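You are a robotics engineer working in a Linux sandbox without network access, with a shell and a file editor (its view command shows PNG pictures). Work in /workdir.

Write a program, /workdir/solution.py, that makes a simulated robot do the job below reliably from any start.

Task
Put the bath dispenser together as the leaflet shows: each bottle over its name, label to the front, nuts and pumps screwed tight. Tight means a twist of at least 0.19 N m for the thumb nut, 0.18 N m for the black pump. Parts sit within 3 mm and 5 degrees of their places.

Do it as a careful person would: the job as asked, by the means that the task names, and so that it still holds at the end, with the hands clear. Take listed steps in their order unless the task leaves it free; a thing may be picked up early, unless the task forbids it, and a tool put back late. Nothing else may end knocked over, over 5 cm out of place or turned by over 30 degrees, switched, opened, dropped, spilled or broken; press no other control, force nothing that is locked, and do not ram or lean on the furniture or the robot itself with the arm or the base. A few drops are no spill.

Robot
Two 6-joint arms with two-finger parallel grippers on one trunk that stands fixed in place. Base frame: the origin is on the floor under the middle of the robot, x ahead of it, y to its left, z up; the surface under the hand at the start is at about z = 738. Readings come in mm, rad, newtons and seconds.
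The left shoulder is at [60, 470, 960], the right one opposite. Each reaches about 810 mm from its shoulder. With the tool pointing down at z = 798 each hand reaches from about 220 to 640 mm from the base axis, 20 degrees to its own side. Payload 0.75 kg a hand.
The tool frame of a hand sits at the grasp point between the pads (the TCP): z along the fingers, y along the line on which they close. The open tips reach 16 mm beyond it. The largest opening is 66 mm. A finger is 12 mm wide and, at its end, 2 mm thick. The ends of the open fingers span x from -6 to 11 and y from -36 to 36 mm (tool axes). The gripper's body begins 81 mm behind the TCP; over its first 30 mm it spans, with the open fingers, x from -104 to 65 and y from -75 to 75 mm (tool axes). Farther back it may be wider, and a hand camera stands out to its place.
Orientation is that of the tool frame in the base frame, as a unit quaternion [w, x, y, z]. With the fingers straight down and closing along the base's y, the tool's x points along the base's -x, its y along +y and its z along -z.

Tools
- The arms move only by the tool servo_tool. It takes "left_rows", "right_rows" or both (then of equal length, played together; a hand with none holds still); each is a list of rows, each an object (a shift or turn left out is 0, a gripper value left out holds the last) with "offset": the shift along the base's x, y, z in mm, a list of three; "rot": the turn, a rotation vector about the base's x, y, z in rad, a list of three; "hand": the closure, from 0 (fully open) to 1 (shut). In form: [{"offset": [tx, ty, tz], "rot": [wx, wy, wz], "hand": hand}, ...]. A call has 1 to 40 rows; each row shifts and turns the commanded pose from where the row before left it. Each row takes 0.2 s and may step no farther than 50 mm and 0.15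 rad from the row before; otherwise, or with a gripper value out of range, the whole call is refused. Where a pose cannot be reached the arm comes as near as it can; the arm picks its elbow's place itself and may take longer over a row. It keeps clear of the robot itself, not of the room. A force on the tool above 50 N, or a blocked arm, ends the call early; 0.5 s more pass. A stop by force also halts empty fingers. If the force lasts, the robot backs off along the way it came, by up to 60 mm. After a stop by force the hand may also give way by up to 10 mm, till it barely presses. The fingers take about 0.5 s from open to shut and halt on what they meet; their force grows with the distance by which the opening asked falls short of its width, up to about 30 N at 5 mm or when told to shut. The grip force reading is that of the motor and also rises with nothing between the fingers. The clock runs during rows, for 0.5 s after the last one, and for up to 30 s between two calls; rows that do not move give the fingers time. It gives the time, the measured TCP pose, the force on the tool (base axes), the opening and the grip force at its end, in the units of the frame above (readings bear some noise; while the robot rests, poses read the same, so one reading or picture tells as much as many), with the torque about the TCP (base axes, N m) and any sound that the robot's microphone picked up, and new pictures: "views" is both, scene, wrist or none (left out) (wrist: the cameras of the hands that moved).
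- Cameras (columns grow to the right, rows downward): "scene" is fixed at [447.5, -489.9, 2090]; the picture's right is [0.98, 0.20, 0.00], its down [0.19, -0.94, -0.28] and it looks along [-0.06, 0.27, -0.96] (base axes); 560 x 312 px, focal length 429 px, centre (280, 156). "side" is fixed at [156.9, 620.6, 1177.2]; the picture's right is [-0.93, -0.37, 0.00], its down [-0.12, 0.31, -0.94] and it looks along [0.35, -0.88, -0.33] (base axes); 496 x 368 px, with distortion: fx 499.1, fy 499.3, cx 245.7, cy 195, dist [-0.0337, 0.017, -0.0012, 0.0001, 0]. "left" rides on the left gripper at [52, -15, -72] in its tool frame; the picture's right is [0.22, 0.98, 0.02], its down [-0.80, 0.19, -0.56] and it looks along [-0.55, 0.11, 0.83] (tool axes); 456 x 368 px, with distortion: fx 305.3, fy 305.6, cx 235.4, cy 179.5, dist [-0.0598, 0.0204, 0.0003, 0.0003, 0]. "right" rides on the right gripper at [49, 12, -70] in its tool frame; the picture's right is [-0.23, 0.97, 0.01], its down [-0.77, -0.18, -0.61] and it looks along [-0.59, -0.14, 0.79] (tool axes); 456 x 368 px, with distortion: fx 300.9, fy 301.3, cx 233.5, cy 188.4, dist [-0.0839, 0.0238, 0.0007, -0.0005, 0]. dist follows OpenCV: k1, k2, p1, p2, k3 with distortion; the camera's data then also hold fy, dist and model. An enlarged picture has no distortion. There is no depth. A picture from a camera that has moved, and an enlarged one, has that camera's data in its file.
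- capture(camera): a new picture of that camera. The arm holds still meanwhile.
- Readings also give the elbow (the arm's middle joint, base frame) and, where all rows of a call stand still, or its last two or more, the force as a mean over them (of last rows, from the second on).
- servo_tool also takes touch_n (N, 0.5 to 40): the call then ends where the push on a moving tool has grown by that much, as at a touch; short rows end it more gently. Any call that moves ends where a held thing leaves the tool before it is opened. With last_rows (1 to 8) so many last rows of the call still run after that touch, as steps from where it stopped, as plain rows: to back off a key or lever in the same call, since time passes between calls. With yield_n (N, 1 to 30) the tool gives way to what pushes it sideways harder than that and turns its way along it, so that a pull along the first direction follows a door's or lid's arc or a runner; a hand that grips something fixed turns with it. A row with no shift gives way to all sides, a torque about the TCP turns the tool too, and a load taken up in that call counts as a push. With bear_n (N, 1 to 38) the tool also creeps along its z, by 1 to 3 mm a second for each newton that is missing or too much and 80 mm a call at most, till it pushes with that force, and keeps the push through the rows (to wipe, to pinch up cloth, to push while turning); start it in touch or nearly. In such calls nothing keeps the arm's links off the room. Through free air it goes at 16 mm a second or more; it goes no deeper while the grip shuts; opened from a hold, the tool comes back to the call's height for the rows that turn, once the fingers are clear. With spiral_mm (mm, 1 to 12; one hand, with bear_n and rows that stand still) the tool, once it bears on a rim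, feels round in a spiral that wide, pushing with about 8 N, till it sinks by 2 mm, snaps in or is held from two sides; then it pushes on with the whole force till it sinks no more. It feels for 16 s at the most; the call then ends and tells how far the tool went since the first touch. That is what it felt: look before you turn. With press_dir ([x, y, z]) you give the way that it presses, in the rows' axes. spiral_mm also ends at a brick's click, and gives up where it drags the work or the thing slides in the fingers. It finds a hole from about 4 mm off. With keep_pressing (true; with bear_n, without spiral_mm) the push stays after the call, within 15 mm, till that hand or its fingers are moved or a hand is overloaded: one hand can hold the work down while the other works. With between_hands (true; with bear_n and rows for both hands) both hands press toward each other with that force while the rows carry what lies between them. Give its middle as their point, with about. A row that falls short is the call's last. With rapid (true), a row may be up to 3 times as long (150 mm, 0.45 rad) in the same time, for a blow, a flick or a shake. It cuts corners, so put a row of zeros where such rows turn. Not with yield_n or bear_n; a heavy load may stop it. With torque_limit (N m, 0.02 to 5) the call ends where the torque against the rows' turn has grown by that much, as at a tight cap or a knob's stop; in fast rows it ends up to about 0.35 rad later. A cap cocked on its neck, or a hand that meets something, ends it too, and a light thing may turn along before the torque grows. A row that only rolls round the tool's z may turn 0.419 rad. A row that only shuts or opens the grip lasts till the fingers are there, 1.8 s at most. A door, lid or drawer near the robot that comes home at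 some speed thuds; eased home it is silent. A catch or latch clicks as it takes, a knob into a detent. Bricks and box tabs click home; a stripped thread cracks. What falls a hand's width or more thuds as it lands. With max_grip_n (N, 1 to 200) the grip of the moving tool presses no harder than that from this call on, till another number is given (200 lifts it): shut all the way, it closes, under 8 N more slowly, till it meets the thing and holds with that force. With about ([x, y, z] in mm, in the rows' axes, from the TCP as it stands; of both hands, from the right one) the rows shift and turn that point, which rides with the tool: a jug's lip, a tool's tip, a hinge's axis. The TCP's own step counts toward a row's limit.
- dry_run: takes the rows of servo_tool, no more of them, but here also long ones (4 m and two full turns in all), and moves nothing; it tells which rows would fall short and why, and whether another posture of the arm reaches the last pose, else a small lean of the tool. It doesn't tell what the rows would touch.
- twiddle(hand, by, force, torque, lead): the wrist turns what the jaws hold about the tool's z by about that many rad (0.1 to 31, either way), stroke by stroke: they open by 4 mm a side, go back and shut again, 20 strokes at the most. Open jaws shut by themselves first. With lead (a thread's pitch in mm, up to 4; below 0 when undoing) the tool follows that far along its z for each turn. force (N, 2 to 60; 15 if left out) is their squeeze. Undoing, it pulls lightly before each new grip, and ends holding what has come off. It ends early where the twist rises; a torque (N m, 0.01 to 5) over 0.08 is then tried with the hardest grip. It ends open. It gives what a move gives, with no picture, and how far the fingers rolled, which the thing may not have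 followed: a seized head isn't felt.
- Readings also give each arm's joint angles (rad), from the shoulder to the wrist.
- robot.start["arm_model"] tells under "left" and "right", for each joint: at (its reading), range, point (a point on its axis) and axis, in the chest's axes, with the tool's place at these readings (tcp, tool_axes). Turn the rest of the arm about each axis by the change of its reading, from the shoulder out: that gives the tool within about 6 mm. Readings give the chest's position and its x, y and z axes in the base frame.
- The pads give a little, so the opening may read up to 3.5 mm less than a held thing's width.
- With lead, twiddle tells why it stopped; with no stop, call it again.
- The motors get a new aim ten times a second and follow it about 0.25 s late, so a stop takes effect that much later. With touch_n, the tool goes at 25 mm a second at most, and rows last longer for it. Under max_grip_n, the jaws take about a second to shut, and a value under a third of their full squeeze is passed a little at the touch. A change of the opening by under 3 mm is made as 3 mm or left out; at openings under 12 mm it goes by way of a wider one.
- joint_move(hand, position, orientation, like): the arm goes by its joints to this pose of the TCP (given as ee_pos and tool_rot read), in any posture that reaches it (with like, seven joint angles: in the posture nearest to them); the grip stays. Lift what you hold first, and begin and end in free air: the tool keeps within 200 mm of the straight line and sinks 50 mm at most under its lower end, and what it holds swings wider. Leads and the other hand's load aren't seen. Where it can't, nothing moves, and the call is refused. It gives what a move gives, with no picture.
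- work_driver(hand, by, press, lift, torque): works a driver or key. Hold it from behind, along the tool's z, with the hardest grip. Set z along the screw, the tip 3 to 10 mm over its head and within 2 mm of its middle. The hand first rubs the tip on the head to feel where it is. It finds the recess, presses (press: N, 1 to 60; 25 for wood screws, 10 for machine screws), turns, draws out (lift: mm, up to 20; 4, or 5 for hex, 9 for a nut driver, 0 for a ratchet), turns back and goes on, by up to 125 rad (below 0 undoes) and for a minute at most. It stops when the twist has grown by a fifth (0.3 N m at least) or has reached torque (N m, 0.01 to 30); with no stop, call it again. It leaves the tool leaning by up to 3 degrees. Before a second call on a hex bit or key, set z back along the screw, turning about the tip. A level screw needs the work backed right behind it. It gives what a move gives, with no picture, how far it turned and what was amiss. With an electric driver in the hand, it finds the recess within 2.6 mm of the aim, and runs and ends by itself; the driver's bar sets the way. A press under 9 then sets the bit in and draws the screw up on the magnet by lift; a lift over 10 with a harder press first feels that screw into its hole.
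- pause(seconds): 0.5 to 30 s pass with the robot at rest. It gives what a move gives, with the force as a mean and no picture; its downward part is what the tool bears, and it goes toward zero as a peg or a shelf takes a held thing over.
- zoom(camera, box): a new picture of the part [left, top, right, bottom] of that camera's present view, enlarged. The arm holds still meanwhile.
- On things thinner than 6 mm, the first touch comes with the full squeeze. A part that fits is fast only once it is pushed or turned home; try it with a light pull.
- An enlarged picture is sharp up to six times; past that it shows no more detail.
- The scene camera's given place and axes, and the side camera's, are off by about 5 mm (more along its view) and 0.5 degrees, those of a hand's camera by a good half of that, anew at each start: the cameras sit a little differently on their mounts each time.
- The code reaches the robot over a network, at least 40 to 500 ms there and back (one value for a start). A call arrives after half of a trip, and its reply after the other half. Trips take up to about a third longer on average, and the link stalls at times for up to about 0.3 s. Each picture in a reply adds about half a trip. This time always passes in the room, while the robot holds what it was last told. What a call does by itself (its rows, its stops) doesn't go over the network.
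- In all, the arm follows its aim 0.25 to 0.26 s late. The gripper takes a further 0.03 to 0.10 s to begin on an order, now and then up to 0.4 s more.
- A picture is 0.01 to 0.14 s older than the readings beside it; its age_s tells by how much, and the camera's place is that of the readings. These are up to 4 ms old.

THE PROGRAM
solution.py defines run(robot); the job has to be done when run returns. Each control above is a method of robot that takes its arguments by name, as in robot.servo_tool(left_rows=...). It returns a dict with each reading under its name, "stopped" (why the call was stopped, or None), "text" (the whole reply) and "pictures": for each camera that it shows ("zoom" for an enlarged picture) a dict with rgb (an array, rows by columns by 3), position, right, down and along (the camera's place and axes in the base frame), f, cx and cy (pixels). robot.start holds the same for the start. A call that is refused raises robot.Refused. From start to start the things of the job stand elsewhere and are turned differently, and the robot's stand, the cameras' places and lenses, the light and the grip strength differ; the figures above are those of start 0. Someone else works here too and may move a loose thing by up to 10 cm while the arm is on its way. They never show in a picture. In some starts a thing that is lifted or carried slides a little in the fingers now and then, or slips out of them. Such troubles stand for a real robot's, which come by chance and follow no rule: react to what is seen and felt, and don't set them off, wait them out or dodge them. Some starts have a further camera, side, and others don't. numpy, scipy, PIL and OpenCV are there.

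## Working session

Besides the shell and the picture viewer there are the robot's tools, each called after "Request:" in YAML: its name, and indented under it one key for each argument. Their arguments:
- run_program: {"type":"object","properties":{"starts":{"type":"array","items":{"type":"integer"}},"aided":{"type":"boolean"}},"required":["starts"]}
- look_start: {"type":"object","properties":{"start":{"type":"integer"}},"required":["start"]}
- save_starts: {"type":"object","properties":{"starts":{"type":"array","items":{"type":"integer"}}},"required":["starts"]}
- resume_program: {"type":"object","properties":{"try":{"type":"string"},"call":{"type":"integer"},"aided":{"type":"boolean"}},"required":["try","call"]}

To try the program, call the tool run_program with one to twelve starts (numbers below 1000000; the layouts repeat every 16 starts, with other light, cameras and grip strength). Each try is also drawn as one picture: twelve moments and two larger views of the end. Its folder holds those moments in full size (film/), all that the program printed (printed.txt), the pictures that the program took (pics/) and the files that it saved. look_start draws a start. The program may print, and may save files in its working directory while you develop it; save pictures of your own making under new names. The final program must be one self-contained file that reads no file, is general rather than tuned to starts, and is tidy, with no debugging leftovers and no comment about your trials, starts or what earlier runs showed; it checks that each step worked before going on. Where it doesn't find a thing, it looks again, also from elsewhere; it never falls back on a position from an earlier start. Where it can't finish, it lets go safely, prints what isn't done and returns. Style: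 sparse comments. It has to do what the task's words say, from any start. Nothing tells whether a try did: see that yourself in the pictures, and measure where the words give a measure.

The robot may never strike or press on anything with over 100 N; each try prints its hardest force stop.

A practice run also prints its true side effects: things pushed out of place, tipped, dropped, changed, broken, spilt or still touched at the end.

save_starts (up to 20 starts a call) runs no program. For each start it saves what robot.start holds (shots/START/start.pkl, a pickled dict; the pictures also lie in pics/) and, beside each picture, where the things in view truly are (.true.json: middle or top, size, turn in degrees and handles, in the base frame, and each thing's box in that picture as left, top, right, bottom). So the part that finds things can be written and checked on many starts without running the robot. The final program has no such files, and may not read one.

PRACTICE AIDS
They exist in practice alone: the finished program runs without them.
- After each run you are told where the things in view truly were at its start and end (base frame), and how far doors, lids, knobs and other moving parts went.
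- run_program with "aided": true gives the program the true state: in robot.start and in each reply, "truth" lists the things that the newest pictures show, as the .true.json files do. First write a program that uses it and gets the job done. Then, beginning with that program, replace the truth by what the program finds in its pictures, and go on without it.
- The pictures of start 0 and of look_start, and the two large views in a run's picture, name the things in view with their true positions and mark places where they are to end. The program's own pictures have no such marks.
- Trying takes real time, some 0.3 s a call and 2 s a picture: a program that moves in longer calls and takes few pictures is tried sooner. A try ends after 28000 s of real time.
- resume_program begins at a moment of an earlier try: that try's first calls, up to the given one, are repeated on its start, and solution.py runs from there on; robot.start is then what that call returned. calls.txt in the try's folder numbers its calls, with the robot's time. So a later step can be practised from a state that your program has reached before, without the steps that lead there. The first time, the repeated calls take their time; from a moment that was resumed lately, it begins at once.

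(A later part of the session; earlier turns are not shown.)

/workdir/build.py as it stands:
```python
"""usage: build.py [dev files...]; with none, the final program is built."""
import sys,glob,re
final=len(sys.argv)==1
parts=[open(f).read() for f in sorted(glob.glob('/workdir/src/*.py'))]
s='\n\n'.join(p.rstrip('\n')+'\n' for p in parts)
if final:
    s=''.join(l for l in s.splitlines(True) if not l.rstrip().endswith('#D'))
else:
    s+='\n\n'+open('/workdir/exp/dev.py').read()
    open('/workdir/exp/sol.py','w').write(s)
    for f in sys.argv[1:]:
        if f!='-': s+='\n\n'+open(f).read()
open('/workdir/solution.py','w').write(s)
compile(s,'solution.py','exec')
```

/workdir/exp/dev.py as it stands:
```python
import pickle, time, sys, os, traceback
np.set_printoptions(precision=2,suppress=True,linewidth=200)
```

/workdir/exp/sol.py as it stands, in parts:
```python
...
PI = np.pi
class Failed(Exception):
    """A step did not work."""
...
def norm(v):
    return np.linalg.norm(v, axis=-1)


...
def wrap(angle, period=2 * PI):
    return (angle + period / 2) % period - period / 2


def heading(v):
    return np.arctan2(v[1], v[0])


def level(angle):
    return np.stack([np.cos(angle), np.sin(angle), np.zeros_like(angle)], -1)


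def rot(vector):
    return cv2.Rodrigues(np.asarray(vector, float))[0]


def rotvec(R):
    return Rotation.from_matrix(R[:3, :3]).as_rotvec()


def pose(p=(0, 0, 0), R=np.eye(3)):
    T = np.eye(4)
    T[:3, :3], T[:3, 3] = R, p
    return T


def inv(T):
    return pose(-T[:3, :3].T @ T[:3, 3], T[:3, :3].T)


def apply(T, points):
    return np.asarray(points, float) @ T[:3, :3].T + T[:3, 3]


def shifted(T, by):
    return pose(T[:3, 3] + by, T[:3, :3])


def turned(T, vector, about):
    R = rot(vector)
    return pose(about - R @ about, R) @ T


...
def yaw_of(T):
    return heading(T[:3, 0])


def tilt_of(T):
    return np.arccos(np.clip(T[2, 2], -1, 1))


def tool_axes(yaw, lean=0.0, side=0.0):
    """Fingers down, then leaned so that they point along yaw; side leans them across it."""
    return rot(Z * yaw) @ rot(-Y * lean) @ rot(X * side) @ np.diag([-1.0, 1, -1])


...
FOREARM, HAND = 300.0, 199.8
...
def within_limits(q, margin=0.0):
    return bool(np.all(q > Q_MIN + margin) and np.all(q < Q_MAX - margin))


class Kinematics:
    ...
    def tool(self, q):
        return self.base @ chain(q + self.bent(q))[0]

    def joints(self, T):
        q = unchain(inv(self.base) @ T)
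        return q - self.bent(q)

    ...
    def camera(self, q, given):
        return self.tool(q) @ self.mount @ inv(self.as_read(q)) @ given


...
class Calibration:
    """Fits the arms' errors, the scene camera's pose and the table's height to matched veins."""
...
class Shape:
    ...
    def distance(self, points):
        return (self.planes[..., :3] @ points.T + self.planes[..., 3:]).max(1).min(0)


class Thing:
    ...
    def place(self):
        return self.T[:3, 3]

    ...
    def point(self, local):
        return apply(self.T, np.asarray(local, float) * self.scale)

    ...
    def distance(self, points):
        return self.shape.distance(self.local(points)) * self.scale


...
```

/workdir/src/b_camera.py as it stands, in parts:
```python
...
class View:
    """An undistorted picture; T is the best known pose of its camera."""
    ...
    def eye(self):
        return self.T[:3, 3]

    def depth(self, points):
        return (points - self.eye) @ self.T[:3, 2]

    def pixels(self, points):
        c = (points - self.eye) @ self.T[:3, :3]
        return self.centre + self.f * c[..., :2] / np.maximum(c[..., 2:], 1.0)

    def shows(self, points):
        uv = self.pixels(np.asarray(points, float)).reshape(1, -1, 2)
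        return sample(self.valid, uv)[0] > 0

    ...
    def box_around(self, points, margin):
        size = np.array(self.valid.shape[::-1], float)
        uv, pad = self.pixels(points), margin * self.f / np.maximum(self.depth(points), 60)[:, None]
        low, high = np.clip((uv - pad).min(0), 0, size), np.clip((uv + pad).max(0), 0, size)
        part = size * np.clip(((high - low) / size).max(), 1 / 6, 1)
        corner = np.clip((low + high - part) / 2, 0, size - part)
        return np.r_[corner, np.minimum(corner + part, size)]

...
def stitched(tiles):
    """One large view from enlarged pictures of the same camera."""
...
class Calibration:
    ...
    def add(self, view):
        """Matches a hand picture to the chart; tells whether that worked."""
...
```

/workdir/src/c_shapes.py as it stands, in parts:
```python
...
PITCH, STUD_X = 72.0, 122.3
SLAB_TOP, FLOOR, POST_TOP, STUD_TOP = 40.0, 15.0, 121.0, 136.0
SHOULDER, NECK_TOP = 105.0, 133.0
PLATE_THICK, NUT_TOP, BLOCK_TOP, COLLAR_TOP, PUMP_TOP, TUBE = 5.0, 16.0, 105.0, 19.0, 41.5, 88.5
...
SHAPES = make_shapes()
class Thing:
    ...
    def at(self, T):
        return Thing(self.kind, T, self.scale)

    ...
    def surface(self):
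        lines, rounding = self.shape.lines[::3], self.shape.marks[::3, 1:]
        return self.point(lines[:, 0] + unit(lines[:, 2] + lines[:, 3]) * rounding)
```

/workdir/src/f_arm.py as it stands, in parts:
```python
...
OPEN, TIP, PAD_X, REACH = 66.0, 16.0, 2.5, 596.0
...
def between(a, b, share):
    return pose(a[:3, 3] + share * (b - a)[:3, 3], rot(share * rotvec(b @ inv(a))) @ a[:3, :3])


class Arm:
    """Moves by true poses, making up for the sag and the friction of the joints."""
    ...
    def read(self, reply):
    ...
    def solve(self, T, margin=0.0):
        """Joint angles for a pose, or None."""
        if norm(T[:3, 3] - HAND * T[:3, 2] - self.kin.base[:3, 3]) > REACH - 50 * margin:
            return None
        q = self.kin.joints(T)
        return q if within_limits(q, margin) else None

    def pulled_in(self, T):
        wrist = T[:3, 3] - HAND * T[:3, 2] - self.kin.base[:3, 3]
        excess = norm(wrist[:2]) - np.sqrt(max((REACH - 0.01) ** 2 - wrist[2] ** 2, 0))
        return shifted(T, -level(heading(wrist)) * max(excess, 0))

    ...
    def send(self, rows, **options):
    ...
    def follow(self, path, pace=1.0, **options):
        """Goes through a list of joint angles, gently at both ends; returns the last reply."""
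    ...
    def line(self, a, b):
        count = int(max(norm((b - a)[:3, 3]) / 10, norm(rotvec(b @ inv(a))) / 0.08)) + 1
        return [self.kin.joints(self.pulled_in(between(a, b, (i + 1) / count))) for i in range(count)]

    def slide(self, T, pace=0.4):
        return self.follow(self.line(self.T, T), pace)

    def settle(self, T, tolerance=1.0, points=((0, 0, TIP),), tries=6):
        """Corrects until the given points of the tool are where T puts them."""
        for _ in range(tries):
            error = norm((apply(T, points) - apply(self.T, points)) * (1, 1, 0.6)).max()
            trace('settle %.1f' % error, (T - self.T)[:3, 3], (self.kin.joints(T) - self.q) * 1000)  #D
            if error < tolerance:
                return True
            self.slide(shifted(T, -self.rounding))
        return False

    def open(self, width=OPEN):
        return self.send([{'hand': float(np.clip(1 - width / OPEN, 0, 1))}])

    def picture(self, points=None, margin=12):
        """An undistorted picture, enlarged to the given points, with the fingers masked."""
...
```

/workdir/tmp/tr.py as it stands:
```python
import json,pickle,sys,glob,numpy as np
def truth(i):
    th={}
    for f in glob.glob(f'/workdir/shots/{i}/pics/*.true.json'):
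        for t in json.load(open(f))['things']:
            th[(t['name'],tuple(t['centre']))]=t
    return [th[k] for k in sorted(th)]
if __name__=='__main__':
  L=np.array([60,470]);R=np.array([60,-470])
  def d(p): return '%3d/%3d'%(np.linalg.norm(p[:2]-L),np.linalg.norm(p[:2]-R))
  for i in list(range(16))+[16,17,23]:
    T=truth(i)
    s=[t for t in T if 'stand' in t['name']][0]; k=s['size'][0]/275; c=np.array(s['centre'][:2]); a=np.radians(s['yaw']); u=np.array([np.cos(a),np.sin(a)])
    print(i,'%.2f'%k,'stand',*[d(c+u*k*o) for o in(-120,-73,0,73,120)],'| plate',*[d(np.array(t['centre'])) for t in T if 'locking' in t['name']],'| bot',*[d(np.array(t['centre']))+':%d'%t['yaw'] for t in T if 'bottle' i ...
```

```bash
cd /workdir && python3 - <<'E'
s=open('src/f_arm.py').read()
s=s.replace("return self.follow(self.line(self.T, T), pace)","return self.follow(self.line(self.kin.tool(self.q), shifted(T, -self.rounding)), pace)")
s=s.replace("self.slide(shifted(T, -self.rounding))\n","self.slide(T)\n")
open('src/f_arm.py','w').write(s)
E
cat > src/g_plan.py <<'E'
# ---------------------------------------------------------------- planning

LIFT = dict(bottle=34, plate=36, nut=25, pump=100)
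BACK_OFF = 45


class Grasp:
    """A tool pose in a thing's frame, with the lowest corner of the fingertips at the given spot."""

    def __init__(self, thing, spot, yaw, lean, width, side=0.0, cost=0.0):
        R = tool_axes(yaw, lean, side)
        middle = thing.point(spot) + Z * (3 * np.cos(lean) + 5.5 * abs(np.sin(lean)))
        self.T = inv(thing.T) @ pose(middle - R @ (PAD_X, 0, TIP - 3), R)
        self.width, self.lean = width * thing.scale, lean
        self.opening = min(OPEN, self.width + 16)
        self.cost = cost + 2 * lean ** 2 + 0.5 * max(-lean, 0) + 4 * abs(side)


def grasps(thing):
    leans, facing = np.radians(np.arange(-40, 51, 5)), yaw_of(thing.T)
    around = facing + np.radians(np.arange(0, 360, 15))
    found = []
    if thing.kind == 'bottle':
        found += [Grasp(thing, (0, 0, 82), yaw, lean, 50) for yaw in around[::6] for lean in leans]
        found += [Grasp(thing, (0, 0, 112), yaw, lean, 23, cost=0.4) for yaw in around for lean in leans]
    elif thing.kind == 'plate':
        found += [Grasp(thing, (0, 0, -5 + 20 * abs(side)), yaw, lean, 44, side)
                  for yaw in around[::12] for lean in leans for side in np.linspace(-0.25, 0.25, 11)]
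    else:
        width = 25 if thing.kind == 'nut' else 32
        found += [Grasp(thing, (0, 0, 5), yaw, lean, width) for yaw in around for lean in leans]
    return sorted(found, key=lambda grasp: grasp.cost)


def backed_off(T, by=BACK_OFF):
    way = Z - T[:3, 2]
    return shifted(T, way * by / way[2])


class Planner:
    """Keeps the arms clear of the things on the table."""

    def __init__(self):
        self.things, self.table, self.arms = [], Calibration.ROUGH_TABLE, {}

    def besides(self, *things):
        return [t for t in self.things if t not in things]

    def room(self, body, things):
        """Least distance of some balls from the table and from the things."""
        least = (body[:, 2] - body[:, 3]).min() - self.table
        for thing in things:
            near = norm(body[:, :3] - thing.place) < (260 if thing.kind != 'nut' else 90)
            if near.any():
                least = min(least, (thing.distance(body[near, :3]) - body[near, 3]).min())
        return least

    def free(self, arm, T, opening, things):
        q = arm.solve(T, 0.06)
        if q is None:
            return False
        body = arm.body(q, opening)
        body[:, 3] += 6 * (body[:, 3] > 0)
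        return self.room(body, things) > 2

    def serves(self, arm, grasp, thing, at):
        """Whether the arm can take the thing from this pose, or leave it there, with this grasp."""
        T, others = at @ grasp.T, self.besides(thing)
        lifted, backed = shifted(T, Z * LIFT[thing.kind] * thing.scale), backed_off(T)
        return (all(arm.solve(p, 0.06) is not None for p in (lifted, T, backed))
                and all(self.free(arm, between(T, backed, s), grasp.opening, others + [thing.at(at)])
                        for s in (0, 0.4, 1))
                and self.free(arm, lifted, grasp.width + 6, others + [thing.at(lifted @ inv(grasp.T))]))

    def ways(self, thing, poses, options):
        for grasp in options:
            for arm in self.arms.values():
                if all(self.serves(arm, grasp, thing, at) for at in poses):
                    yield arm, grasp

    def resting_spots(self, thing):
        """Free places on the table that both arms reach."""
        spots = np.array([[x, y, self.table] for x in range(290, 421, 15) for y in range(-150, 151, 15)])
        room = np.min([t.distance(spots + 8 * Z) for t in self.besides(thing)], 0)
        far = np.max([norm((spots - arm.kin.shoulder)[:, :2]) for arm in self.arms.values()], 0)
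        order = np.argsort(np.maximum(far, 560) - 2 * np.minimum(room, 90) + 0.1 * np.abs(spots[:, 0] - 340))
        return [pose(spots[i], rot(Z * yaw)) for i in order[room[order] > 50][:9:3]
                for yaw in np.radians(np.arange(0, 360, 30))]

    def legs(self, thing, goal, last_options=None):
        """The arm, grasp and destination of the next leg of a thing's way to its goal."""
        options = grasps(thing)
        last_options = last_options or grasps(thing.at(goal))
        plans = [(grasp.cost, arm, grasp, goal)
                 for arm, grasp in itertools.islice(self.ways(thing, (goal, thing.T), last_options), 1)]
        if not plans or plans[0][0] > 0.4:
            firsts = list(itertools.islice(self.ways(thing, (thing.T,), options), 12))
            lasts = list(itertools.islice(self.ways(thing, (goal,), last_options), 12))
            for spot in self.resting_spots(thing) if thing.kind in ('bottle', 'nut') else []:
                first, last = [next((way for way in ways if self.serves(*way, thing, spot)), None)
                               for ways in (firsts, lasts)]
                if first and last:
                    turn = abs(wrap(yaw_of(goal) - yaw_of(spot)))
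                    plans.append((0.4 + 0.3 * first[1].cost + last[1].cost + 0.01 * turn, *first, spot))
        if not plans:
            raise Failed(f'the {thing.kind} is out of reach')
        return min(plans, key=lambda plan: plan[0])[1:]

    def crossing(self, arm, a, b):
        """Joint angles from a to b that swing round the shoulder and keep a load upright where they can."""
        plain = np.linspace(a, b, int(np.abs((b - a) * (2, 2, 1.5, 1, 1, 0.6)).max() / 0.07) + 2)
        if arm.held is None:
            return list(plain)
        A, B = arm.kin.tool(a), arm.kin.tool(b)
        u, v = A[:3, 3] - arm.kin.shoulder, B[:3, 3] - arm.kin.shoulder
        rough = (b - a) @ (1, 0, 0, 0, 0, -1)
        turn, path = rough + wrap(yaw_of(B @ inv(A)) - rough), []
        for s in np.linspace(0, 1, len(plain)):
            T = between(A, turned(B, -Z * turn, B[:3, 3]), s)
            out = level(heading(u) + s * (heading(v) - heading(u))) * ((1 - s) * norm(u[:2]) + s * norm(v[:2]))
            T[:2, 3] = (arm.kin.shoulder + out)[:2]
            path.append(arm.solve(arm.pulled_in(turned(T, Z * turn * s, T[:3, 3])), -0.03))
        if any(q is None for q in path) or np.abs(np.diff(path, axis=0)).max() > 0.4:
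            return list(plain)
        return path

    def route(self, arm, goal):
        """Joint angles up, across and down to a pose, no higher than need be."""
        others = self.besides(arm.held)

        def room(q):
            body = arm.body(q, arm.width)
            if arm.held:
                load = arm.held.at(arm.kin.tool(q) @ arm.grip).surface()
                body = np.r_[body, np.c_[load, np.zeros(len(load))]]
            return self.room(body, others)

        start, best = arm.kin.tool(arm.q), (0, None)
        slack = min(room(arm.q), room(arm.kin.joints(goal)), 4) - 3
        for height in np.r_[np.arange(min(start[2, 3], goal[2, 3]), self.table + 380, 25), self.table + 380]:
            a, b = [arm.pulled_in(shifted(T, Z * max(height - T[2, 3], 0))) for T in (start, goal)]
            up, down = arm.line(start, a), arm.line(b, goal)
            across = self.crossing(arm, up[-1], arm.kin.joints(b))
            if all(within_limits(q, -0.05) and room(q) > slack for q in up + down):
                least = min(map(room, across))
                if least > best[0]:
                    best = least, up + across + down
                if least > 22:
                    break
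        if best[1] is None:
            raise Failed('no free way for the arm')
        return best[1]
E
cat >> exp/dev.py <<'E'
TRACE=[]
def trace(*a):
    TRACE.append(' '.join(str(np.round(x,2)) if isinstance(x,(float,np.ndarray)) else str(x) for x in a))
E
python3 build.py - && cat > exp/off.py <<'E'
import sys; sys.path[:0]=['/workdir/exp','/workdir/tmp']
from sol import *
from tr import truth
def from_truth(tr):
    out=[]; k=[t for t in tr if 'stand' in t['name']][0]['size'][0]/280
    for t in tr:
        kind=t['name'].split()[-1]
        if kind not in SHAPES: continue
        a=np.radians(t['yaw']); T=pose(np.r_[t['centre'][:2],t['foot_top_z'][0]],rot(Z*a))
        if kind=='pump': T=T@pose([0,7.8*k,TUBE*k],rot(-Z*PI/2))
        o=Thing(kind,T,k); o.name=t['name']; out.append(o)
    return out
class FR: pass
def world(i):
    P=Planner(); P.robot=FR(); P.robot.start=pickle.load(open(f'/workdir/shots/{i}/start.pkl','rb'))
    P.arms={h:Arm(P,h) for h in('left','right')}; P.things=from_truth(truth(i)); P.table=[t for t in P.things if t.kind=='stand'][0].place[2]
    return P
E
cat > /tmp/x.py <<'E'
import sys; sys.path[:0]=['/workdir/exp']
from off import *
for i in range(16):
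    P=world(i); K=lambda k:[t for t in P.things if t.kind==k]; S=K('stand')[0]; out=[]; t0=time.time()
    jobs=[(b,(x,0,FLOOR),0) for b,x in zip(K('bottle'),(PITCH,0,-PITCH))]+[(K('plate')[0],(0,0,POST_TOP),0 if K('plate')[0].T[1,0]<0 else PI)]+[(n,(x,0,STUD_TOP),None) for n,x in zip(K('nut'),(-STUD_X,STUD_X))]+[(n,(x,0,140),None) for n,x in zip(K('pump'),(PITCH,0,-PITCH))]
    for t,p,yaw in jobs:
        best=None
        for y in ([yaw] if yaw is not None else [0,1.57,3.14,-1.57]):
            goal=pose(S.point(p),S.T[:3,:3]@rot(Z*y)); T0=t.T; s=''; c=0
            try:
                for leg in range(3):
                    a,g,to=P.legs(t,goal); t.T=to; s+='%s%d%s'%(a.name[0],round(np.degrees(g.lean)),'n' if t.kind=='bottle' and g.width<30 else 's%.1f'%g.cost if t.kind=='plate' else ''); c+=g.cost+.4
                    if to is goal: break
            except Failed: s+='FAIL'; c=99
            t.T=T0
            if best is None or c<best[0]: best=(c,s,goal)
            if c<0.5: break
        t.T=best[2]; out.append(best[1])
    print(i,*['%-9s'%o for o in out],round(time.time()-t0),flush=True)
E
python3 /tmp/x.py
```

```text
0 l0r5      r0        l20r0     r25s0.4   r15       r0        r0        r0        r10       2
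1 l0r0      l0r0      l25n      r-35s1.5  r0l20     FAIL      r0        r10       r30       10
2 l5r0      l20       l15n      FAIL      r10l10    FAIL      r10       r30       FAIL      10
3 l0r0      l0r5      l20n      FAIL      r0l15     r0        r0        r15       r30       4
4 l0r-5     l0r20     l15       FAIL      FAIL      FAIL      r15       r25       r40       8
5 r25       l0r0      l25r5     r25s0.8   r15       FAIL      r0        r0        r15       9
6 l0r25     l20l15    l0        FAIL      r0l0      r30       r20       r30       r40       11
7 l0r10     l30n      l20n      FAIL      FAIL      r25       r15       r30       FAIL      7
8 r25       l-25r0    l0r0      r0s0.0    r30       FAIL      r0        r0        r5        11
9 l-20r0    l0r0      l0r15     r25s0.4   r25       r15       r0        r-5       r20       4
10 l0r0      l0r15     l10       FAIL      r5l0      r25       r10       r20       r35       8
11 l0r0      l5r20     l20n      FAIL      r25l15    FAIL      r10       r25       r40       10
12 r30r0     r15       l0r0      r10s0.1   r0        FAIL      r0        r0        r0        8
13 l0r0      l0r5      l20l10    r20s0.4   r15l0     r40r0     r0        r15       r30       11
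14 r0        l50nr0    l0r15     r-5s0.7   r25       FAIL      r0        r-5       r20       9
15 l0r0      l15       l0        FAIL      r5l0      r0        r10       r25       FAIL      7
```

```bash
cd /workdir && cat > src/h_cell.py <<'E'
# ---------------------------------------------------------------- looking and handling

# bearing and radius of the wrist, height, lean, side lean and turn of the tool
SURVEY = [(0.0, 330, 1000, 0, 0, 0.9), (0.1, 520, 960, 0, 0, 2.0), (0.6, 560, 955, -0.3, 0, 2.6),
          (1.0, 420, 990, 0, 0.35, 1.3), (1.05, 540, 955, 0.4, 0, 0.7), (0.7, 330, 955, 0.5, 0, 0),
          (0.75, 520, 1010, 0, -0.35, 0), (1.1, 520, 955, 0.3, 0, -0.5), (0.9, 560, 955, 0, 0, -1.4),
          (0.5, 540, 965, -0.3, 0, -2.6), (0.35, 440, 955, 0, 0.35, -1.7), (0.2, 330, 960, 0.35, -0.3, -0.7)]
STANDING = np.array([8, 8, 0.15, 0.0005, 0.0005, 0.15, 0])
IN_HAND = np.array([2, 1, 1, 0.05, 0.08, 0.05, 0])


class Cell(Planner):
    def __init__(self, robot):
        super().__init__()
        self.robot, self.scene = robot, View(robot.start['pictures']['scene'])
        self.arms = {name: Arm(self, name) for name in ('left', 'right')}

    def park(self, arm):
        rest = np.array([-1.2 * arm.side, -0.1, 1.6, 0, 1.5, 0])
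        if np.abs(arm.q - rest).max() > 0.15:
            arm.follow(self.route(arm, arm.kin.tool(rest)), 1.5)

    def travel(self, arm, T):
        for other in self.arms.values():
            if other is not arm:
                self.park(other)
        if arm.follow(self.route(arm, T), 0.7 if arm.held else 1.0)['stopped']:
            raise Failed('the arm was stopped on its way')

    def from_above(self, points, margin=25):
        view = View(self.robot.zoom(camera='scene', box=self.scene.box_around(points, margin).tolist())['pictures']['zoom'])
        view.T = self.scene.T
        return view

    def overview(self):
        for arm in self.arms.values():
            self.park(arm)
        size = np.array(self.scene.valid.shape[::-1])
        tile = size / min(6, self.scene.depth(np.array([500, -50, self.table])) / self.scene.f)
        area = np.stack(np.meshgrid(np.arange(215, 800, 15), np.arange(-600, 540, 15), self.table + np.array([0, 160])), -1)
        uv = self.scene.pixels(area.reshape(-1, 3))[self.scene.shows(area)]
        tiles = []
        for index in np.unique((uv - uv.min(0)) // (tile - 3), axis=0):
            corner = np.clip(uv.min(0) + index * (tile - 3), 0, size - tile)
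            box = np.r_[corner, np.minimum(corner + tile, size)]
            tiles.append(View(self.robot.zoom(camera='scene', box=box.tolist())['pictures']['zoom']))
        view = stitched(tiles)
        view.T = self.scene.T
        return view

    def calibrate(self):
        """Looks at the table from many postures; returns the overview and the hands' pictures."""
        overview, views = self.overview(), []
        calibration = Calibration(overview, self.arms)
        for arm in self.arms.values():
            matched = 0
            for bearing, radius, z, lean, side, turn in SURVEY:
                R = tool_axes((bearing - turn) * arm.side, lean, side * arm.side)
                spot = arm.kin.shoulder + level(bearing * arm.side) * radius + R[:, 2] * HAND
                arm.follow(self.crossing(arm, arm.q, arm.kin.joints(pose(np.r_[spot[:2], z], R))), 1.4)
                arm.send([{}])
                views.append(arm.picture())
                matched += calibration.add(views[-1])
            self.park(arm)
            if matched < 6:
                raise Failed(f'the {arm.name} arm could not be calibrated')
        calibration.solve()
        overview.T = self.scene.T = calibration.scene
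        self.table = calibration.table
        for view in views:
            view.T = self.arms[view.name].kin.camera(view.q, view.given)
        return overview, views
E
cat > exp/devrun.py <<'E'
class Rec:
    def __init__(s,robot): s.r=robot; s.start=robot.start; s.log=[]; s.tag=''; s.Refused=robot.Refused; s.t=0
    def __getattr__(s,name):
        def f(**k):
            r=getattr(s.r,name)(**k); s.t=r.get('t',s.t); s.last=r
            s.log.append(dict(n=len(s.log)+1,name=name,tag=s.tag,args=k,r={a:b for a,b in r.items() if a!='pictures'},pics={a:{c:d for c,d in b.items() if c!='rgb'} for a,b in r.get('pictures',{}).items()}))
            if name!='zoom':
                extra=[l for l in r['text'].splitlines() if not l.startswith(('t:','left_','right_','chest','left joints','right joints'))]
                if extra or r['stopped']: trace('  !!',r['stopped'],'|',' / '.join(extra)[:300])
            return r
        return f
REC=None
def trace(*a):
    TRACE.append('%d %.0f '%(len(REC.log),REC.t)+' '.join(str(np.round(x,2)) if isinstance(x,(float,np.ndarray)) else str(x) for x in a))
def from_truth(tr,k):
    out=[]
    for t in tr:
        kind=t['name'].split()[-1]
        if kind not in SHAPES: continue
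        a=np.radians(t['yaw']); T=pose(np.r_[t['centre'][:2],t['foot_top_z'][0]],rot(Z*a))
        if kind=='pump': T=T@pose([0,7.8*k,TUBE*k],rot(-Z*PI/2))
        o=Thing(kind,T,k); o.name=t['name']; out.append(o)
    return out
def spy(p,size=60,word=None,cam=None):
    P=REC.start['pictures']; cam=cam or ('side' if 'side' in P else 'scene')
    r=REC.zoom(camera=cam,box=View(P[cam]).box_around(np.array([p]),size).tolist())
    n=sum(bool(e['pics']) for e in REC.log)
    trace('  spy pic#%d'%n,[(t['name'][-8:],t['centre'],t['yaw'],t['tilt'],t['foot_top_z']) for t in r.get('truth',[]) if word and word in t['name'] and norm((t['centre']-p)[:2])<40])
def run(robot):
    global REC
    REC=robot=Rec(robot); t0=time.time()
    try: main(robot)
    except Exception: trace(traceback.format_exc()); print(traceback.format_exc()[-300:])
    finally:
        pickle.dump(robot.log,open('log.pkl','wb')); open('trace.txt','w').write('\n'.join(TRACE)+'\n'); print('real',round(time.time()-t0))
E
cat > exp/e6.py <<'E'
def rel(a,b):
    d=inv(a)@b; return np.r_[d[:3,3],np.degrees(rotvec(d))].round(1)
def setup(robot):
    C=Cell(robot); ov,views=C.calibrate(); tr=robot.start['truth']
    k=[t for t in tr if 'locking' in t['name']][0]['size'][0]/276
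    C.things=from_truth(tr,k); K=lambda k:[t for t in C.things if t.kind==k]
    dz=C.table-K('bottle')[0].place[2]
    for t in C.things: t.T=shifted(t.T,dz*Z)
    S=K('stand')[0]; trace('stand',fit(S,[ov]+views,C.besides(S),STANDING+np.eye(7)[6]*0.02,reaches=(5,4,3,2,1,1)),k,S.scale)
    for t in C.besides(S):
        t.scale=S.scale; T=t.T; trace(t.kind,fit(t,[ov]+views,C.besides(t),STANDING+np.eye(7)[2],reaches=(5,4,3,2,1,1)),rel(T,t.T))
    return C,S,K
def pick(C,arm,t,g,force=None):
    C.travel(arm,backed_off(t.T@g.T)); arm.open()
    v=arm.picture(t.surface()); T=t.T; trace('look',t.kind,arm.name,g.lean,g.width,fit(t,[v],C.besides(t),STANDING),rel(T,t.T))
    T=t.T@g.T; arm.open(g.opening); arm.slide(backed_off(T,25)); arm.settle(backed_off(T,22),2); arm.slide(backed_off(T,4)); arm.settle(T,1.0)
    arm.send([{'hand':1}],max_grip_n=force or 200); arm.held,arm.grip=t,inv(arm.T)@t.T
    trace('gripped',arm.width,rel(T,arm.T)); spy(arm.T[:3,3],50,t.kind)
    arm.slide(shifted(arm.T,Z*LIFT[t.kind]*t.scale),0.3); trace('lifted',arm.width,arm.force); inhand(C,arm); spy(t.place,90,t.kind)
def inhand(C,arm):
    t=arm.held; v=arm.picture(t.surface(),8); T=t.T
    trace('inhand',fit(t,[v],C.besides(t),IN_HAND,arm.T@pose([PAD_X,0,TIP-3])),rel(T,t.T),'tilt',np.degrees(tilt_of(t.T))); arm.grip=inv(arm.T)@t.T
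def put(C,arm,S,local,hover,keys,press=4):
    t=arm.held; goal=lambda: pose(S.point(local[:3,3]),S.T[:3,:3]@local[:3,:3]); at=lambda h: shifted(goal(),h*Z)@inv(arm.grip)
    pts=lambda: apply(arm.grip,np.array(keys)*t.scale)
    C.travel(arm,at(hover+18)); arm.settle(at(hover+16),3)
    T=S.T; trace('stand',fit(S,[arm.picture(),arm.picture(goal()[None,:3,3],50)],C.besides(S),STANDING,reaches=(2,1.4,1,.6,.4)),rel(T,S.T)); inhand(C,arm)
    arm.slide(at(hover+6)); arm.settle(at(hover+3),0.6,pts(),10); spy(apply(arm.T,pts()[0]),40,t.kind)
    for h in np.r_[np.arange(hover,0,-4 if hover<40 else -12),0,-press]:
        arm.slide(at(h),0.15); trace('down',float(h),rel(goal(),t.T),arm.force,arm.width)
        if t.place[2]-goal()[2,3]>h+9: break
    inhand(C,arm); spy(apply(arm.T,pts()[0]),50,t.kind)
    return goal()
def release(C,arm,g,goal):
    t=arm.held; arm.slide(shifted(arm.T,Z*0.7)); arm.open(g.opening); arm.held=None; trace('opened',rel(goal,arm.T@arm.grip))
    arm.slide(backed_off(arm.T)); arm.open()
    trace('placed',fit(t,[arm.picture(t.surface())],C.besides(t),STANDING+[0,0,3,0,0,0,0]),rel(goal,t.T)); spy(t.place,90,t.kind)
def main(robot):
    C,S,K=setup(robot); r=C.arms['right']; o=['sha','con','bod']
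    jobs=[(b,pose(((o.index(b.name[:3])-1)*PITCH,0,FLOOR)),25,[(25,25,0),(-25,-25,0)]) for b in K('bottle')]
    p=K('plate')[0]; jobs.append((p,pose((0,0,POST_TOP),rot(Z*PI*(p.T[1,0]>0))),28,[(122,0,0),(-122,0,0)]))
    for t,local,hover,keys in jobs:
        for leg in range(2):
            goal=pose(S.point(local[:3,3]),S.T[:3,:3]@local[:3,:3]); arm,g,to=C.legs(t,goal); pick(C,arm,t,g)
            if to is goal: release(C,arm,g,put(C,arm,S,local,hover*S.scale,keys)); break
            T=to@inv(arm.grip); C.travel(arm,shifted(T,25*Z)); arm.settle(shifted(T,10*Z),2); arm.slide(shifted(T,-2*Z),0.15); release(C,arm,g,to)
    t=min(K('nut'),key=lambda n:n.place[0]); g=Grasp(t,(0,0,5),0.6,0,25); pick(C,r,t,g)
    goal=put(C,r,S,pose((STUD_X,0,STUD_TOP-3),S.T[:3,:3].T@t.T[:3,:3]),3,[(0,0,0)])
    strokes(C,r,t,goal,14)
    t=K('pump')[1]; g=Grasp(t,(0,0,5),yaw_of(t.T)+PI,0,32); pick(C,r,t,g)
    goal=put(C,r,S,pose((0,0,FLOOR+NECK_TOP-14),S.T[:3,:3].T@t.T[:3,:3]),102*S.scale,[(0,0,-TUBE),(0,0,0)])
    strokes(C,r,t,goal,8)
def strokes(C,r,t,goal,n):
    c=goal[:3,3]; y0=heading(-r.T[:3,0]); z=r.T[2,3]; r.held=None
    P=lambda y,z: pose(np.r_[c[:2],z]-tool_axes(y)@(PAD_X*X),tool_axes(y))
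    for i in range(n):
        tq=[]
        for j in range(6):
            o=r.follow(r.line(r.kin.tool(r.q),turned(r.kin.tool(r.q),-Z*PI/6,c)),1.0); tq.append(r.torque[2])
            if abs(tq[-1])>0.45: break
        trace('stroke',i,tq,r.width,r.T[:3,3]-c,r.force); spy(c+10*Z,35,t.kind)
        r.open(r.width+14); r.slide(shifted(r.T,45*Z)); r.follow(C.crossing(r,r.q,r.kin.joints(P(y0,z+45))),2); r.send([{}])
        t.T=pose(np.r_[c[:2],t.place[2]],rot(Z*(yaw_of(t.T)+PI)))
        trace('  seen',fit(t,[r.picture(t.point([[0,0,15]]),40)],C.besides(t),np.array([.2,.2,4,.001,.001,.2,0])),rel(goal,t.T))
        if abs(tq[-1])>0.45 or i==n-1: break
        r.slide(P(y0,z+4)); r.settle(P(y0,z-0.5),1.0); r.send([{'hand':1}]); z-=0.5
    r.open()
E
python3 build.py exp/devrun.py exp/e6.py; for i in 0 16 12 28 8 24 5 21 9 25; do ls shots/$i/pics | grep -c side.png; done | xargs
```

```text
1 1 1 1 1 1 1 1 1 1
```

Request:
run_program:
  starts: [0,12,9,5]
  aided: true

```text
start 0: the program ran to its end; ended at 1018 s after 728 calls; force stops 1, the hardest at 50 N; side effects: none; picture: runs/013_start0/film.png
truly, at the start (base frame, mm): shampoo bottle middle [562.0, 59.0, 803.0], turned -111.0 degrees; conditioner bottle middle [339.0, -11.0, 803.0], turned -92.0 degrees; body wash bottle middle [427.0, 109.0, 803.0], turned -106.0 degrees; locking plate middle [595.0, -132.0, 752.0], turned -105.0 degrees; thumb nut middle [319.0, -216.0, 746.0], turned -80.0 degrees; thumb nut middle [576.0, -348.0, 746.0], turned -93.0 degrees; black pump middle [368.0, -433.0, 818.0], turned 4.0 degrees; black pump middle [441.0, -428.0, 818.0], turned 4.0 degrees; black pump middle [514.0, -423.0, 818.0], turned 4.0 degrees; pump block middle [441.0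, -420.0, 789.0], turned -86.0 degrees; slate dispenser stand middle [468.0, -154.0, 805.0], turned -96.0 degrees; plate rest middle [590.0, -133.0, 744.0], turned -92.0 degrees
truly, at the end (base frame, mm): shampoo bottle middle [472.0, -93.0, 817.0], turned -99.0 degrees; conditioner bottle middle [463.0, -162.0, 817.0], turned -98.0 degrees; body wash bottle middle [453.0, -232.0, 817.0], turned -98.0 degrees; locking plate middle [464.0, -163.0, 858.0], turned -98.0 degrees; thumb nut middle [446.0, -282.0, 868.0], turned -155.0 degrees; thumb nut middle [576.0, -348.0, 746.0], turned -93.0 degrees; black pump middle [368.0, -433.0, 818.0], turned 4.0 degrees; black pump middle [217.0, -245.0, 756.0], turned -170.0 degrees; black pump middle [514.0, -423.0, 818.0], turned 4.0 degrees; slate dispenser stand middle [462.0, -163.0, 805.0], turned -98.0 degrees; plate rest middle [590.0, -133.0, 744.0], turned -92.0 degrees; pump block middle [441.0, -420.0, 789.0], turned -86.0 degrees; leaflet middle [778.0, -132.0, 872.0], turned -92.0 degrees
real 766

start 12: the program ran to its end; ended at 277 s after 212 calls; force stops 2, the hardest at 50 N; side effects: disp body wash is still touched; picture: runs/013_start12/film.png
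truly, at the start (base frame, mm): shampoo bottle middle [476.0, 268.0, 807.0], turned -128.0 degrees; conditioner bottle middle [445.0, 23.0, 807.0], turned 33.0 degrees; body wash bottle middle [565.0, -6.0, 807.0], turned -34.0 degrees; locking plate middle [602.0, -196.0, 760.0], turned 77.0 degrees; thumb nut middle [312.0, -196.0, 753.0], turned -88.0 degrees; thumb nut middle [436.0, -380.0, 753.0], turned -99.0 degrees; black pump middle [391.0, -486.0, 822.0], turned 17.0 degrees; black pump middle [458.0, -466.0, 822.0], turned 15.0 degrees; black pump middle [525.0, -445.0, 822.0], turned 17.0 degrees; pump block middle [456.0, -459.0, 794.0], turned -73.0 degrees; slate dispenser stand middle [441.0, -167.0, 809.0], turned -91.0 degrees; plate rest middle [598.0, -195.0, 752.0], turned -100.0 degrees
truly, at the end (base frame, mm): shampoo bottle middle [443.0, -98.0, 821.0], turned -92.0 degrees; conditioner bottle middle [440.0, -153.0, 835.0], turned -92.0 degrees; body wash bottle middle [553.0, 4.0, 812.0], turned -34.0 degrees; locking plate middle [602.0, -196.0, 760.0], turned 77.0 degrees; thumb nut middle [312.0, -196.0, 753.0], turned -88.0 degrees; thumb nut middle [436.0, -380.0, 753.0], turned -99.0 degrees; black pump middle [391.0, -486.0, 822.0], turned 17.0 degrees; black pump middle [458.0, -466.0, 822.0], turned 15.0 degrees; black pump middle [525.0, -445.0, 822.0], turned 17.0 degrees; slate dispenser stand middle [441.0, -167.0, 809.0], turned -91.0 degrees; plate rest middle [598.0, -195.0, 752.0], turned -100.0 degrees; leaflet middle [800.0, -69.0, 883.0], turned -88.0 degrees
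,shifted(T,25*Z)); arm.settle(shifted(T,10*Z),2); arm.slide(shifted(T,-2*Z),0.15); release(C,arm,g,to)
                        ~~~~~~~~^^^^^^^^^^^^^^^^^^^^^
  File "solution.py", line 885, in travel
    raise Failed('the arm was stopped on its way')
<run_path>.Failed: the arm was stopped on its way

real 213

start 9: the program ran to its end; ended at 155 s after 103 calls; force stops 1, the hardest at 50 N; side effects: disp shampoo is still touched; picture: runs/013_start9/film.png
truly, at the start (base frame, mm): shampoo bottle middle [529.0, 194.0, 816.0], turned -110.0 degrees; conditioner bottle middle [385.0, 102.0, 816.0], turned -97.0 degrees; body wash bottle middle [612.0, 126.0, 816.0], turned 160.0 degrees; locking plate middle [630.0, -190.0, 760.0], turned -110.0 degrees; thumb nut middle [332.0, -159.0, 754.0], turned -44.0 degrees; thumb nut middle [452.0, -325.0, 754.0], turned -113.0 degrees; black pump middle [429.0, -490.0, 833.0], turned 28.0 degrees; black pump middle [502.0, -458.0, 833.0], turned 24.0 degrees; black pump middle [575.0, -426.0, 833.0], turned 24.0 degrees; slate dispenser stand middle [498.0, -134.0, 818.0], turned -95.0 degrees; plate rest middle [630.0, -194.0, 751.0], turned -92.0 degrees
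truly, at the end (base frame, mm): shampoo bottle middle [519.0, 200.0, 874.0], turned -110.0 degrees; conditioner bottle middle [385.0, 102.0, 816.0], turned -97.0 degrees; body wash bottle middle [612.0, 126.0, 816.0], turned 160.0 degrees; locking plate middle [630.0, -190.0, 760.0], turned -110.0 degrees; thumb nut middle [332.0, -159.0, 754.0], turned -44.0 degrees; thumb nut middle [452.0, -325.0, 754.0], turned -113.0 degrees; black pump middle [429.0, -490.0, 833.0], turned 28.0 degrees; black pump middle [502.0, -458.0, 833.0], turned 24.0 degrees; black pump middle [575.0, -426.0, 833.0], turned 24.0 degrees; slate dispenser stand middle [498.0, -134.0, 818.0], turned -95.0 degrees; plate rest middle [630.0, -194.0, 751.0], turned -92.0 degrees
,shifted(T,25*Z)); arm.settle(shifted(T,10*Z),2); arm.slide(shifted(T,-2*Z),0.15); release(C,arm,g,to)
                        ~~~~~~~~^^^^^^^^^^^^^^^^^^^^^
  File "solution.py", line 885, in travel
    raise Failed('the arm was stopped on its way')
<run_path>.Failed: the arm was stopped on its way

real 109

start 5: the program ran to its end; ended at 149 s after 100 calls; force stops 1, the hardest at 50 N; side effects: disp shampoo is still touched; picture: runs/013_start5/film.png
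truly, at the start (base frame, mm): shampoo bottle middle [597.0, 70.0, 809.0], turned -138.0 degrees; conditioner bottle middle [535.0, 178.0, 809.0], turned -102.0 degrees; body wash bottle middle [368.0, 116.0, 809.0], turned 87.0 degrees; locking plate middle [596.0, -119.0, 759.0], turned -88.0 degrees; thumb nut middle [370.0, -250.0, 753.0], turned -95.0 degrees; thumb nut middle [453.0, -302.0, 753.0], turned -137.0 degrees; black pump middle [338.0, -382.0, 823.0], turned -17.0 degrees; black pump middle [404.0, -407.0, 823.0], turned -21.0 degrees; black pump middle [471.0, -433.0, 823.0], turned -21.0 degrees; pump block middle [407.0, -400.0, 795.0], turned -111.0 degrees; slate dispenser stand middle [468.0, -108.0, 810.0], turned -82.0 degrees; plate rest middle [594.0, -117.0, 751.0], turned -99.0 degrees
truly, at the end (base frame, mm): shampoo bottle middle [588.0, 77.0, 817.0], turned -138.0 degrees; conditioner bottle middle [535.0, 178.0, 809.0], turned -102.0 degrees; body wash bottle middle [368.0, 116.0, 809.0], turned 87.0 degrees; locking plate middle [596.0, -119.0, 759.0], turned -88.0 degrees; thumb nut middle [370.0, -250.0, 753.0], turned -95.0 degrees; thumb nut middle [453.0, -302.0, 753.0], turned -137.0 degrees; black pump middle [338.0, -382.0, 823.0], turned -17.0 degrees; black pump middle [404.0, -407.0, 823.0], turned -21.0 degrees; black pump middle [471.0, -433.0, 823.0], turned -21.0 degrees; plate rest middle [594.0, -117.0, 751.0], turned -99.0 degrees; slate dispenser stand middle [468.0, -108.0, 810.0], turned -82.0 degrees; leaflet middle [815.0, -60.0, 877.0], turned -78.0 degrees
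,shifted(T,25*Z)); arm.settle(shifted(T,10*Z),2); arm.slide(shifted(T,-2*Z),0.15); release(C,arm,g,to)
                        ~~~~~~~~^^^^^^^^^^^^^^^^^^^^^
  File "solution.py", line 885, in travel
    raise Failed('the arm was stopped on its way')
<run_path>.Failed: the arm was stopped on its way

real 106
```

```bash
cd /workdir; head -32 runs/013_start5/trace.txt | cut -c1-220; python3 - <<'E'
import pickle,numpy as np
np.set_printoptions(precision=2,suppress=True,linewidth=200)
for s in(5,9,12):
    L=pickle.load(open(f'/workdir/runs/013_start{s}/log.pkl','rb'))
    for e in L:
        if e['r'].get('stopped'):
            rows=e['args'].get('left_rows') or e['args']['right_rows']; h='left' if 'left_rows' in e['args'] else 'right'
            print(s,e['n'],e['r']['stopped'],len(rows),[np.round(r['offset']).tolist() for r in rows[:5]],e['r'][h+'_joint angles'],e['r'][h+'_contact_force'])
E
```

```text
85 122 stand (0.693030595779419, 8895) 0.95 0.95
85 122 bottle (0.35980457067489624, 2379) [ 3.4 -4.8  0.4 -0.   0.   1.8]
85 122 bottle (0.4530579447746277, 2520) [ 1.  -6.7  0.6 -0.   0.  -0.1]
85 122 bottle (0.5440970063209534, 2157) [-1.1  6.3  0.4 -0.   0.   0. ]
85 122 plate (0.46408480405807495, 4950) [-0.8 -5.2 -0.  -0.   0.   0.1]
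85 122 nut (0.35495826601982117, 1108) [ 1.5 -4.3 -0.6  0.   0.  -0.5]
85 122 nut (0.39638617634773254, 193) [ 3.  -2.2 -0.3  0.  -0.   0.3]
85 122 pump (0.3681485056877136, 1185) [ 2.  -3.4  0.8 -0.  -0.  -0.5]
85 122 pump (0.6308629512786865, 582) [ 2.  -2.7  0.2  0.  -0.   0.1]
85 122 pump (0.4817109704017639, 1018) [ 1.2 -3.4  0.3  0.   0.   1.5]
85 122 block (0.09704019129276276, 1877) [ 1.2 -0.7  2.1  0.   0.  -1. ]
88 136 look bottle left 0.44 47.31 (0.7634156346321106, 189) [ 0.3  0.4 -0.  -0.  -0.  -1.2]
90 139 settle 2.7 [ 1.1  -0.15 -4.15] [ 2.44  7.08  0.19 -4.35 -9.53  5.26]
91 140 settle 1.2 [ 0.43 -0.16  1.67] [-1.56 -2.92  0.19  4.65 -2.53 -1.74]
92 141 settle 3.8 [-0.55 -1.69 -5.63] [ -3.     9.64   1.19  -2.43 -11.12  -2.23]
93 142 settle 1.8 [-1.05 -0.89 -1.7 ] [ -3.     7.64 -10.81   3.57  11.88  -2.23]
94 143 settle 0.6 [0.04 0.16 0.9 ] [-1.   -4.36  6.19  1.57 -6.12 -2.23]
95 144 gripped 45.5 [ 0.2 -0.   0.9  0.1  0.2  0.1]
96 144   spy pic#35 [('o bottle', [597.0, 70.0, 809.0], -138.0, 0, [746.0, 872.0])]
97 147 lifted 45.5 [ 10.1  -5.8 -10.7]
98 147 inhand (0.6790766716003418, 188) [ 1.8  4.1 -0.3  1.2 -1.  -2.8] tilt 1.24
99 147   spy pic#37 [('o bottle', [593.0, 72.0, 824.0], -138.0, 2, [760.0, 887.0])]
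100 149   !! stopped in row 4 (left hand): the force on the tool passed its limit at 50 N (the readings are from after the stop); the commanded pose is now the measured one | stops so far: 1, the hardest at 50 N / stoppe
100 149 Traceback (most recent call last):
  File "solution.py", line 970, in run
    try: main(robot)
         ~~~~^^^^^^^
  File "solution.py", line 1021, in main
    T=to@inv(arm.grip); C.travel(arm,shifted(T,25*Z)); arm.settle(shifted(T,10*Z),2); arm.slide(shifted(T,-2*Z),0.15); release(C,arm,g,to)
                        ~~~~~~~~^^^^^^^^^^^^^^^^^^^^^
  File "solution.py", line 885, in travel
    raise Failed('the arm was stopped on its way')
5 100 stopped in row 4 (left hand): the force on the tool passed its limit at 50 N (the readings are from after the stop); the commanded pose is now the measured one 29 [[-3.0, 2.0, 3.0], [-3.0, 2.0, 14.0], [-4.0, 3.0, 21.0], [-3.0, 2.0, 25.0], [-4.0, 3.0, 21.0]] [0.639, 0.983, 0.0, 0.735, 0.045, 1.016, -0.274] [5.1, -2.3, -1.2]
9 103 stopped in row 6 (left hand): the force on the tool passed its limit at 50 N (the readings are from after the stop); the commanded pose is now the measured one 28 [[-1.0, 1.0, 7.0], [-1.0, 1.0, 14.0], [-2.0, 1.0, 22.0], [-2.0, 1.0, 22.0], [-2.0, 1.0, 22.0]] [0.529, 0.801, 0.0, 0.834, 0.014, 1.609, -1.388] [1.8, -0.3, -2.4]
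12 188 stopped in row 5 (right hand): the force on the tool passed its limit at 50 N (the readings are from after the stop); the commanded pose is now the measured one 5 [[-0.0, -2.0, -1.0], [-0.0, -2.0, -2.0], [-0.0, -3.0, -3.0], [-0.0, -2.0, -2.0], [-0.0, -1.0, -1.0]] [0.75, 0.773, 0.0, 1.023, -0.157, 1.599, 2.424] [9.2, 8.8, 0.7]
12 212 stopped in row 5 (left hand): the force on the tool passed its limit at 50 N (the readings are from after the stop); the commanded pose is now the measured one 26 [[-2.0, 2.0, 5.0], [-1.0, 1.0, 17.0], [-2.0, 2.0, 22.0], [-2.0, 2.0, 22.0], [-2.0, 2.0, 22.0]] [0.775, 0.995, 0.0, 0.763, -0.072, 0.88, 0.168] [6.6, -8.0, 0.5]
```

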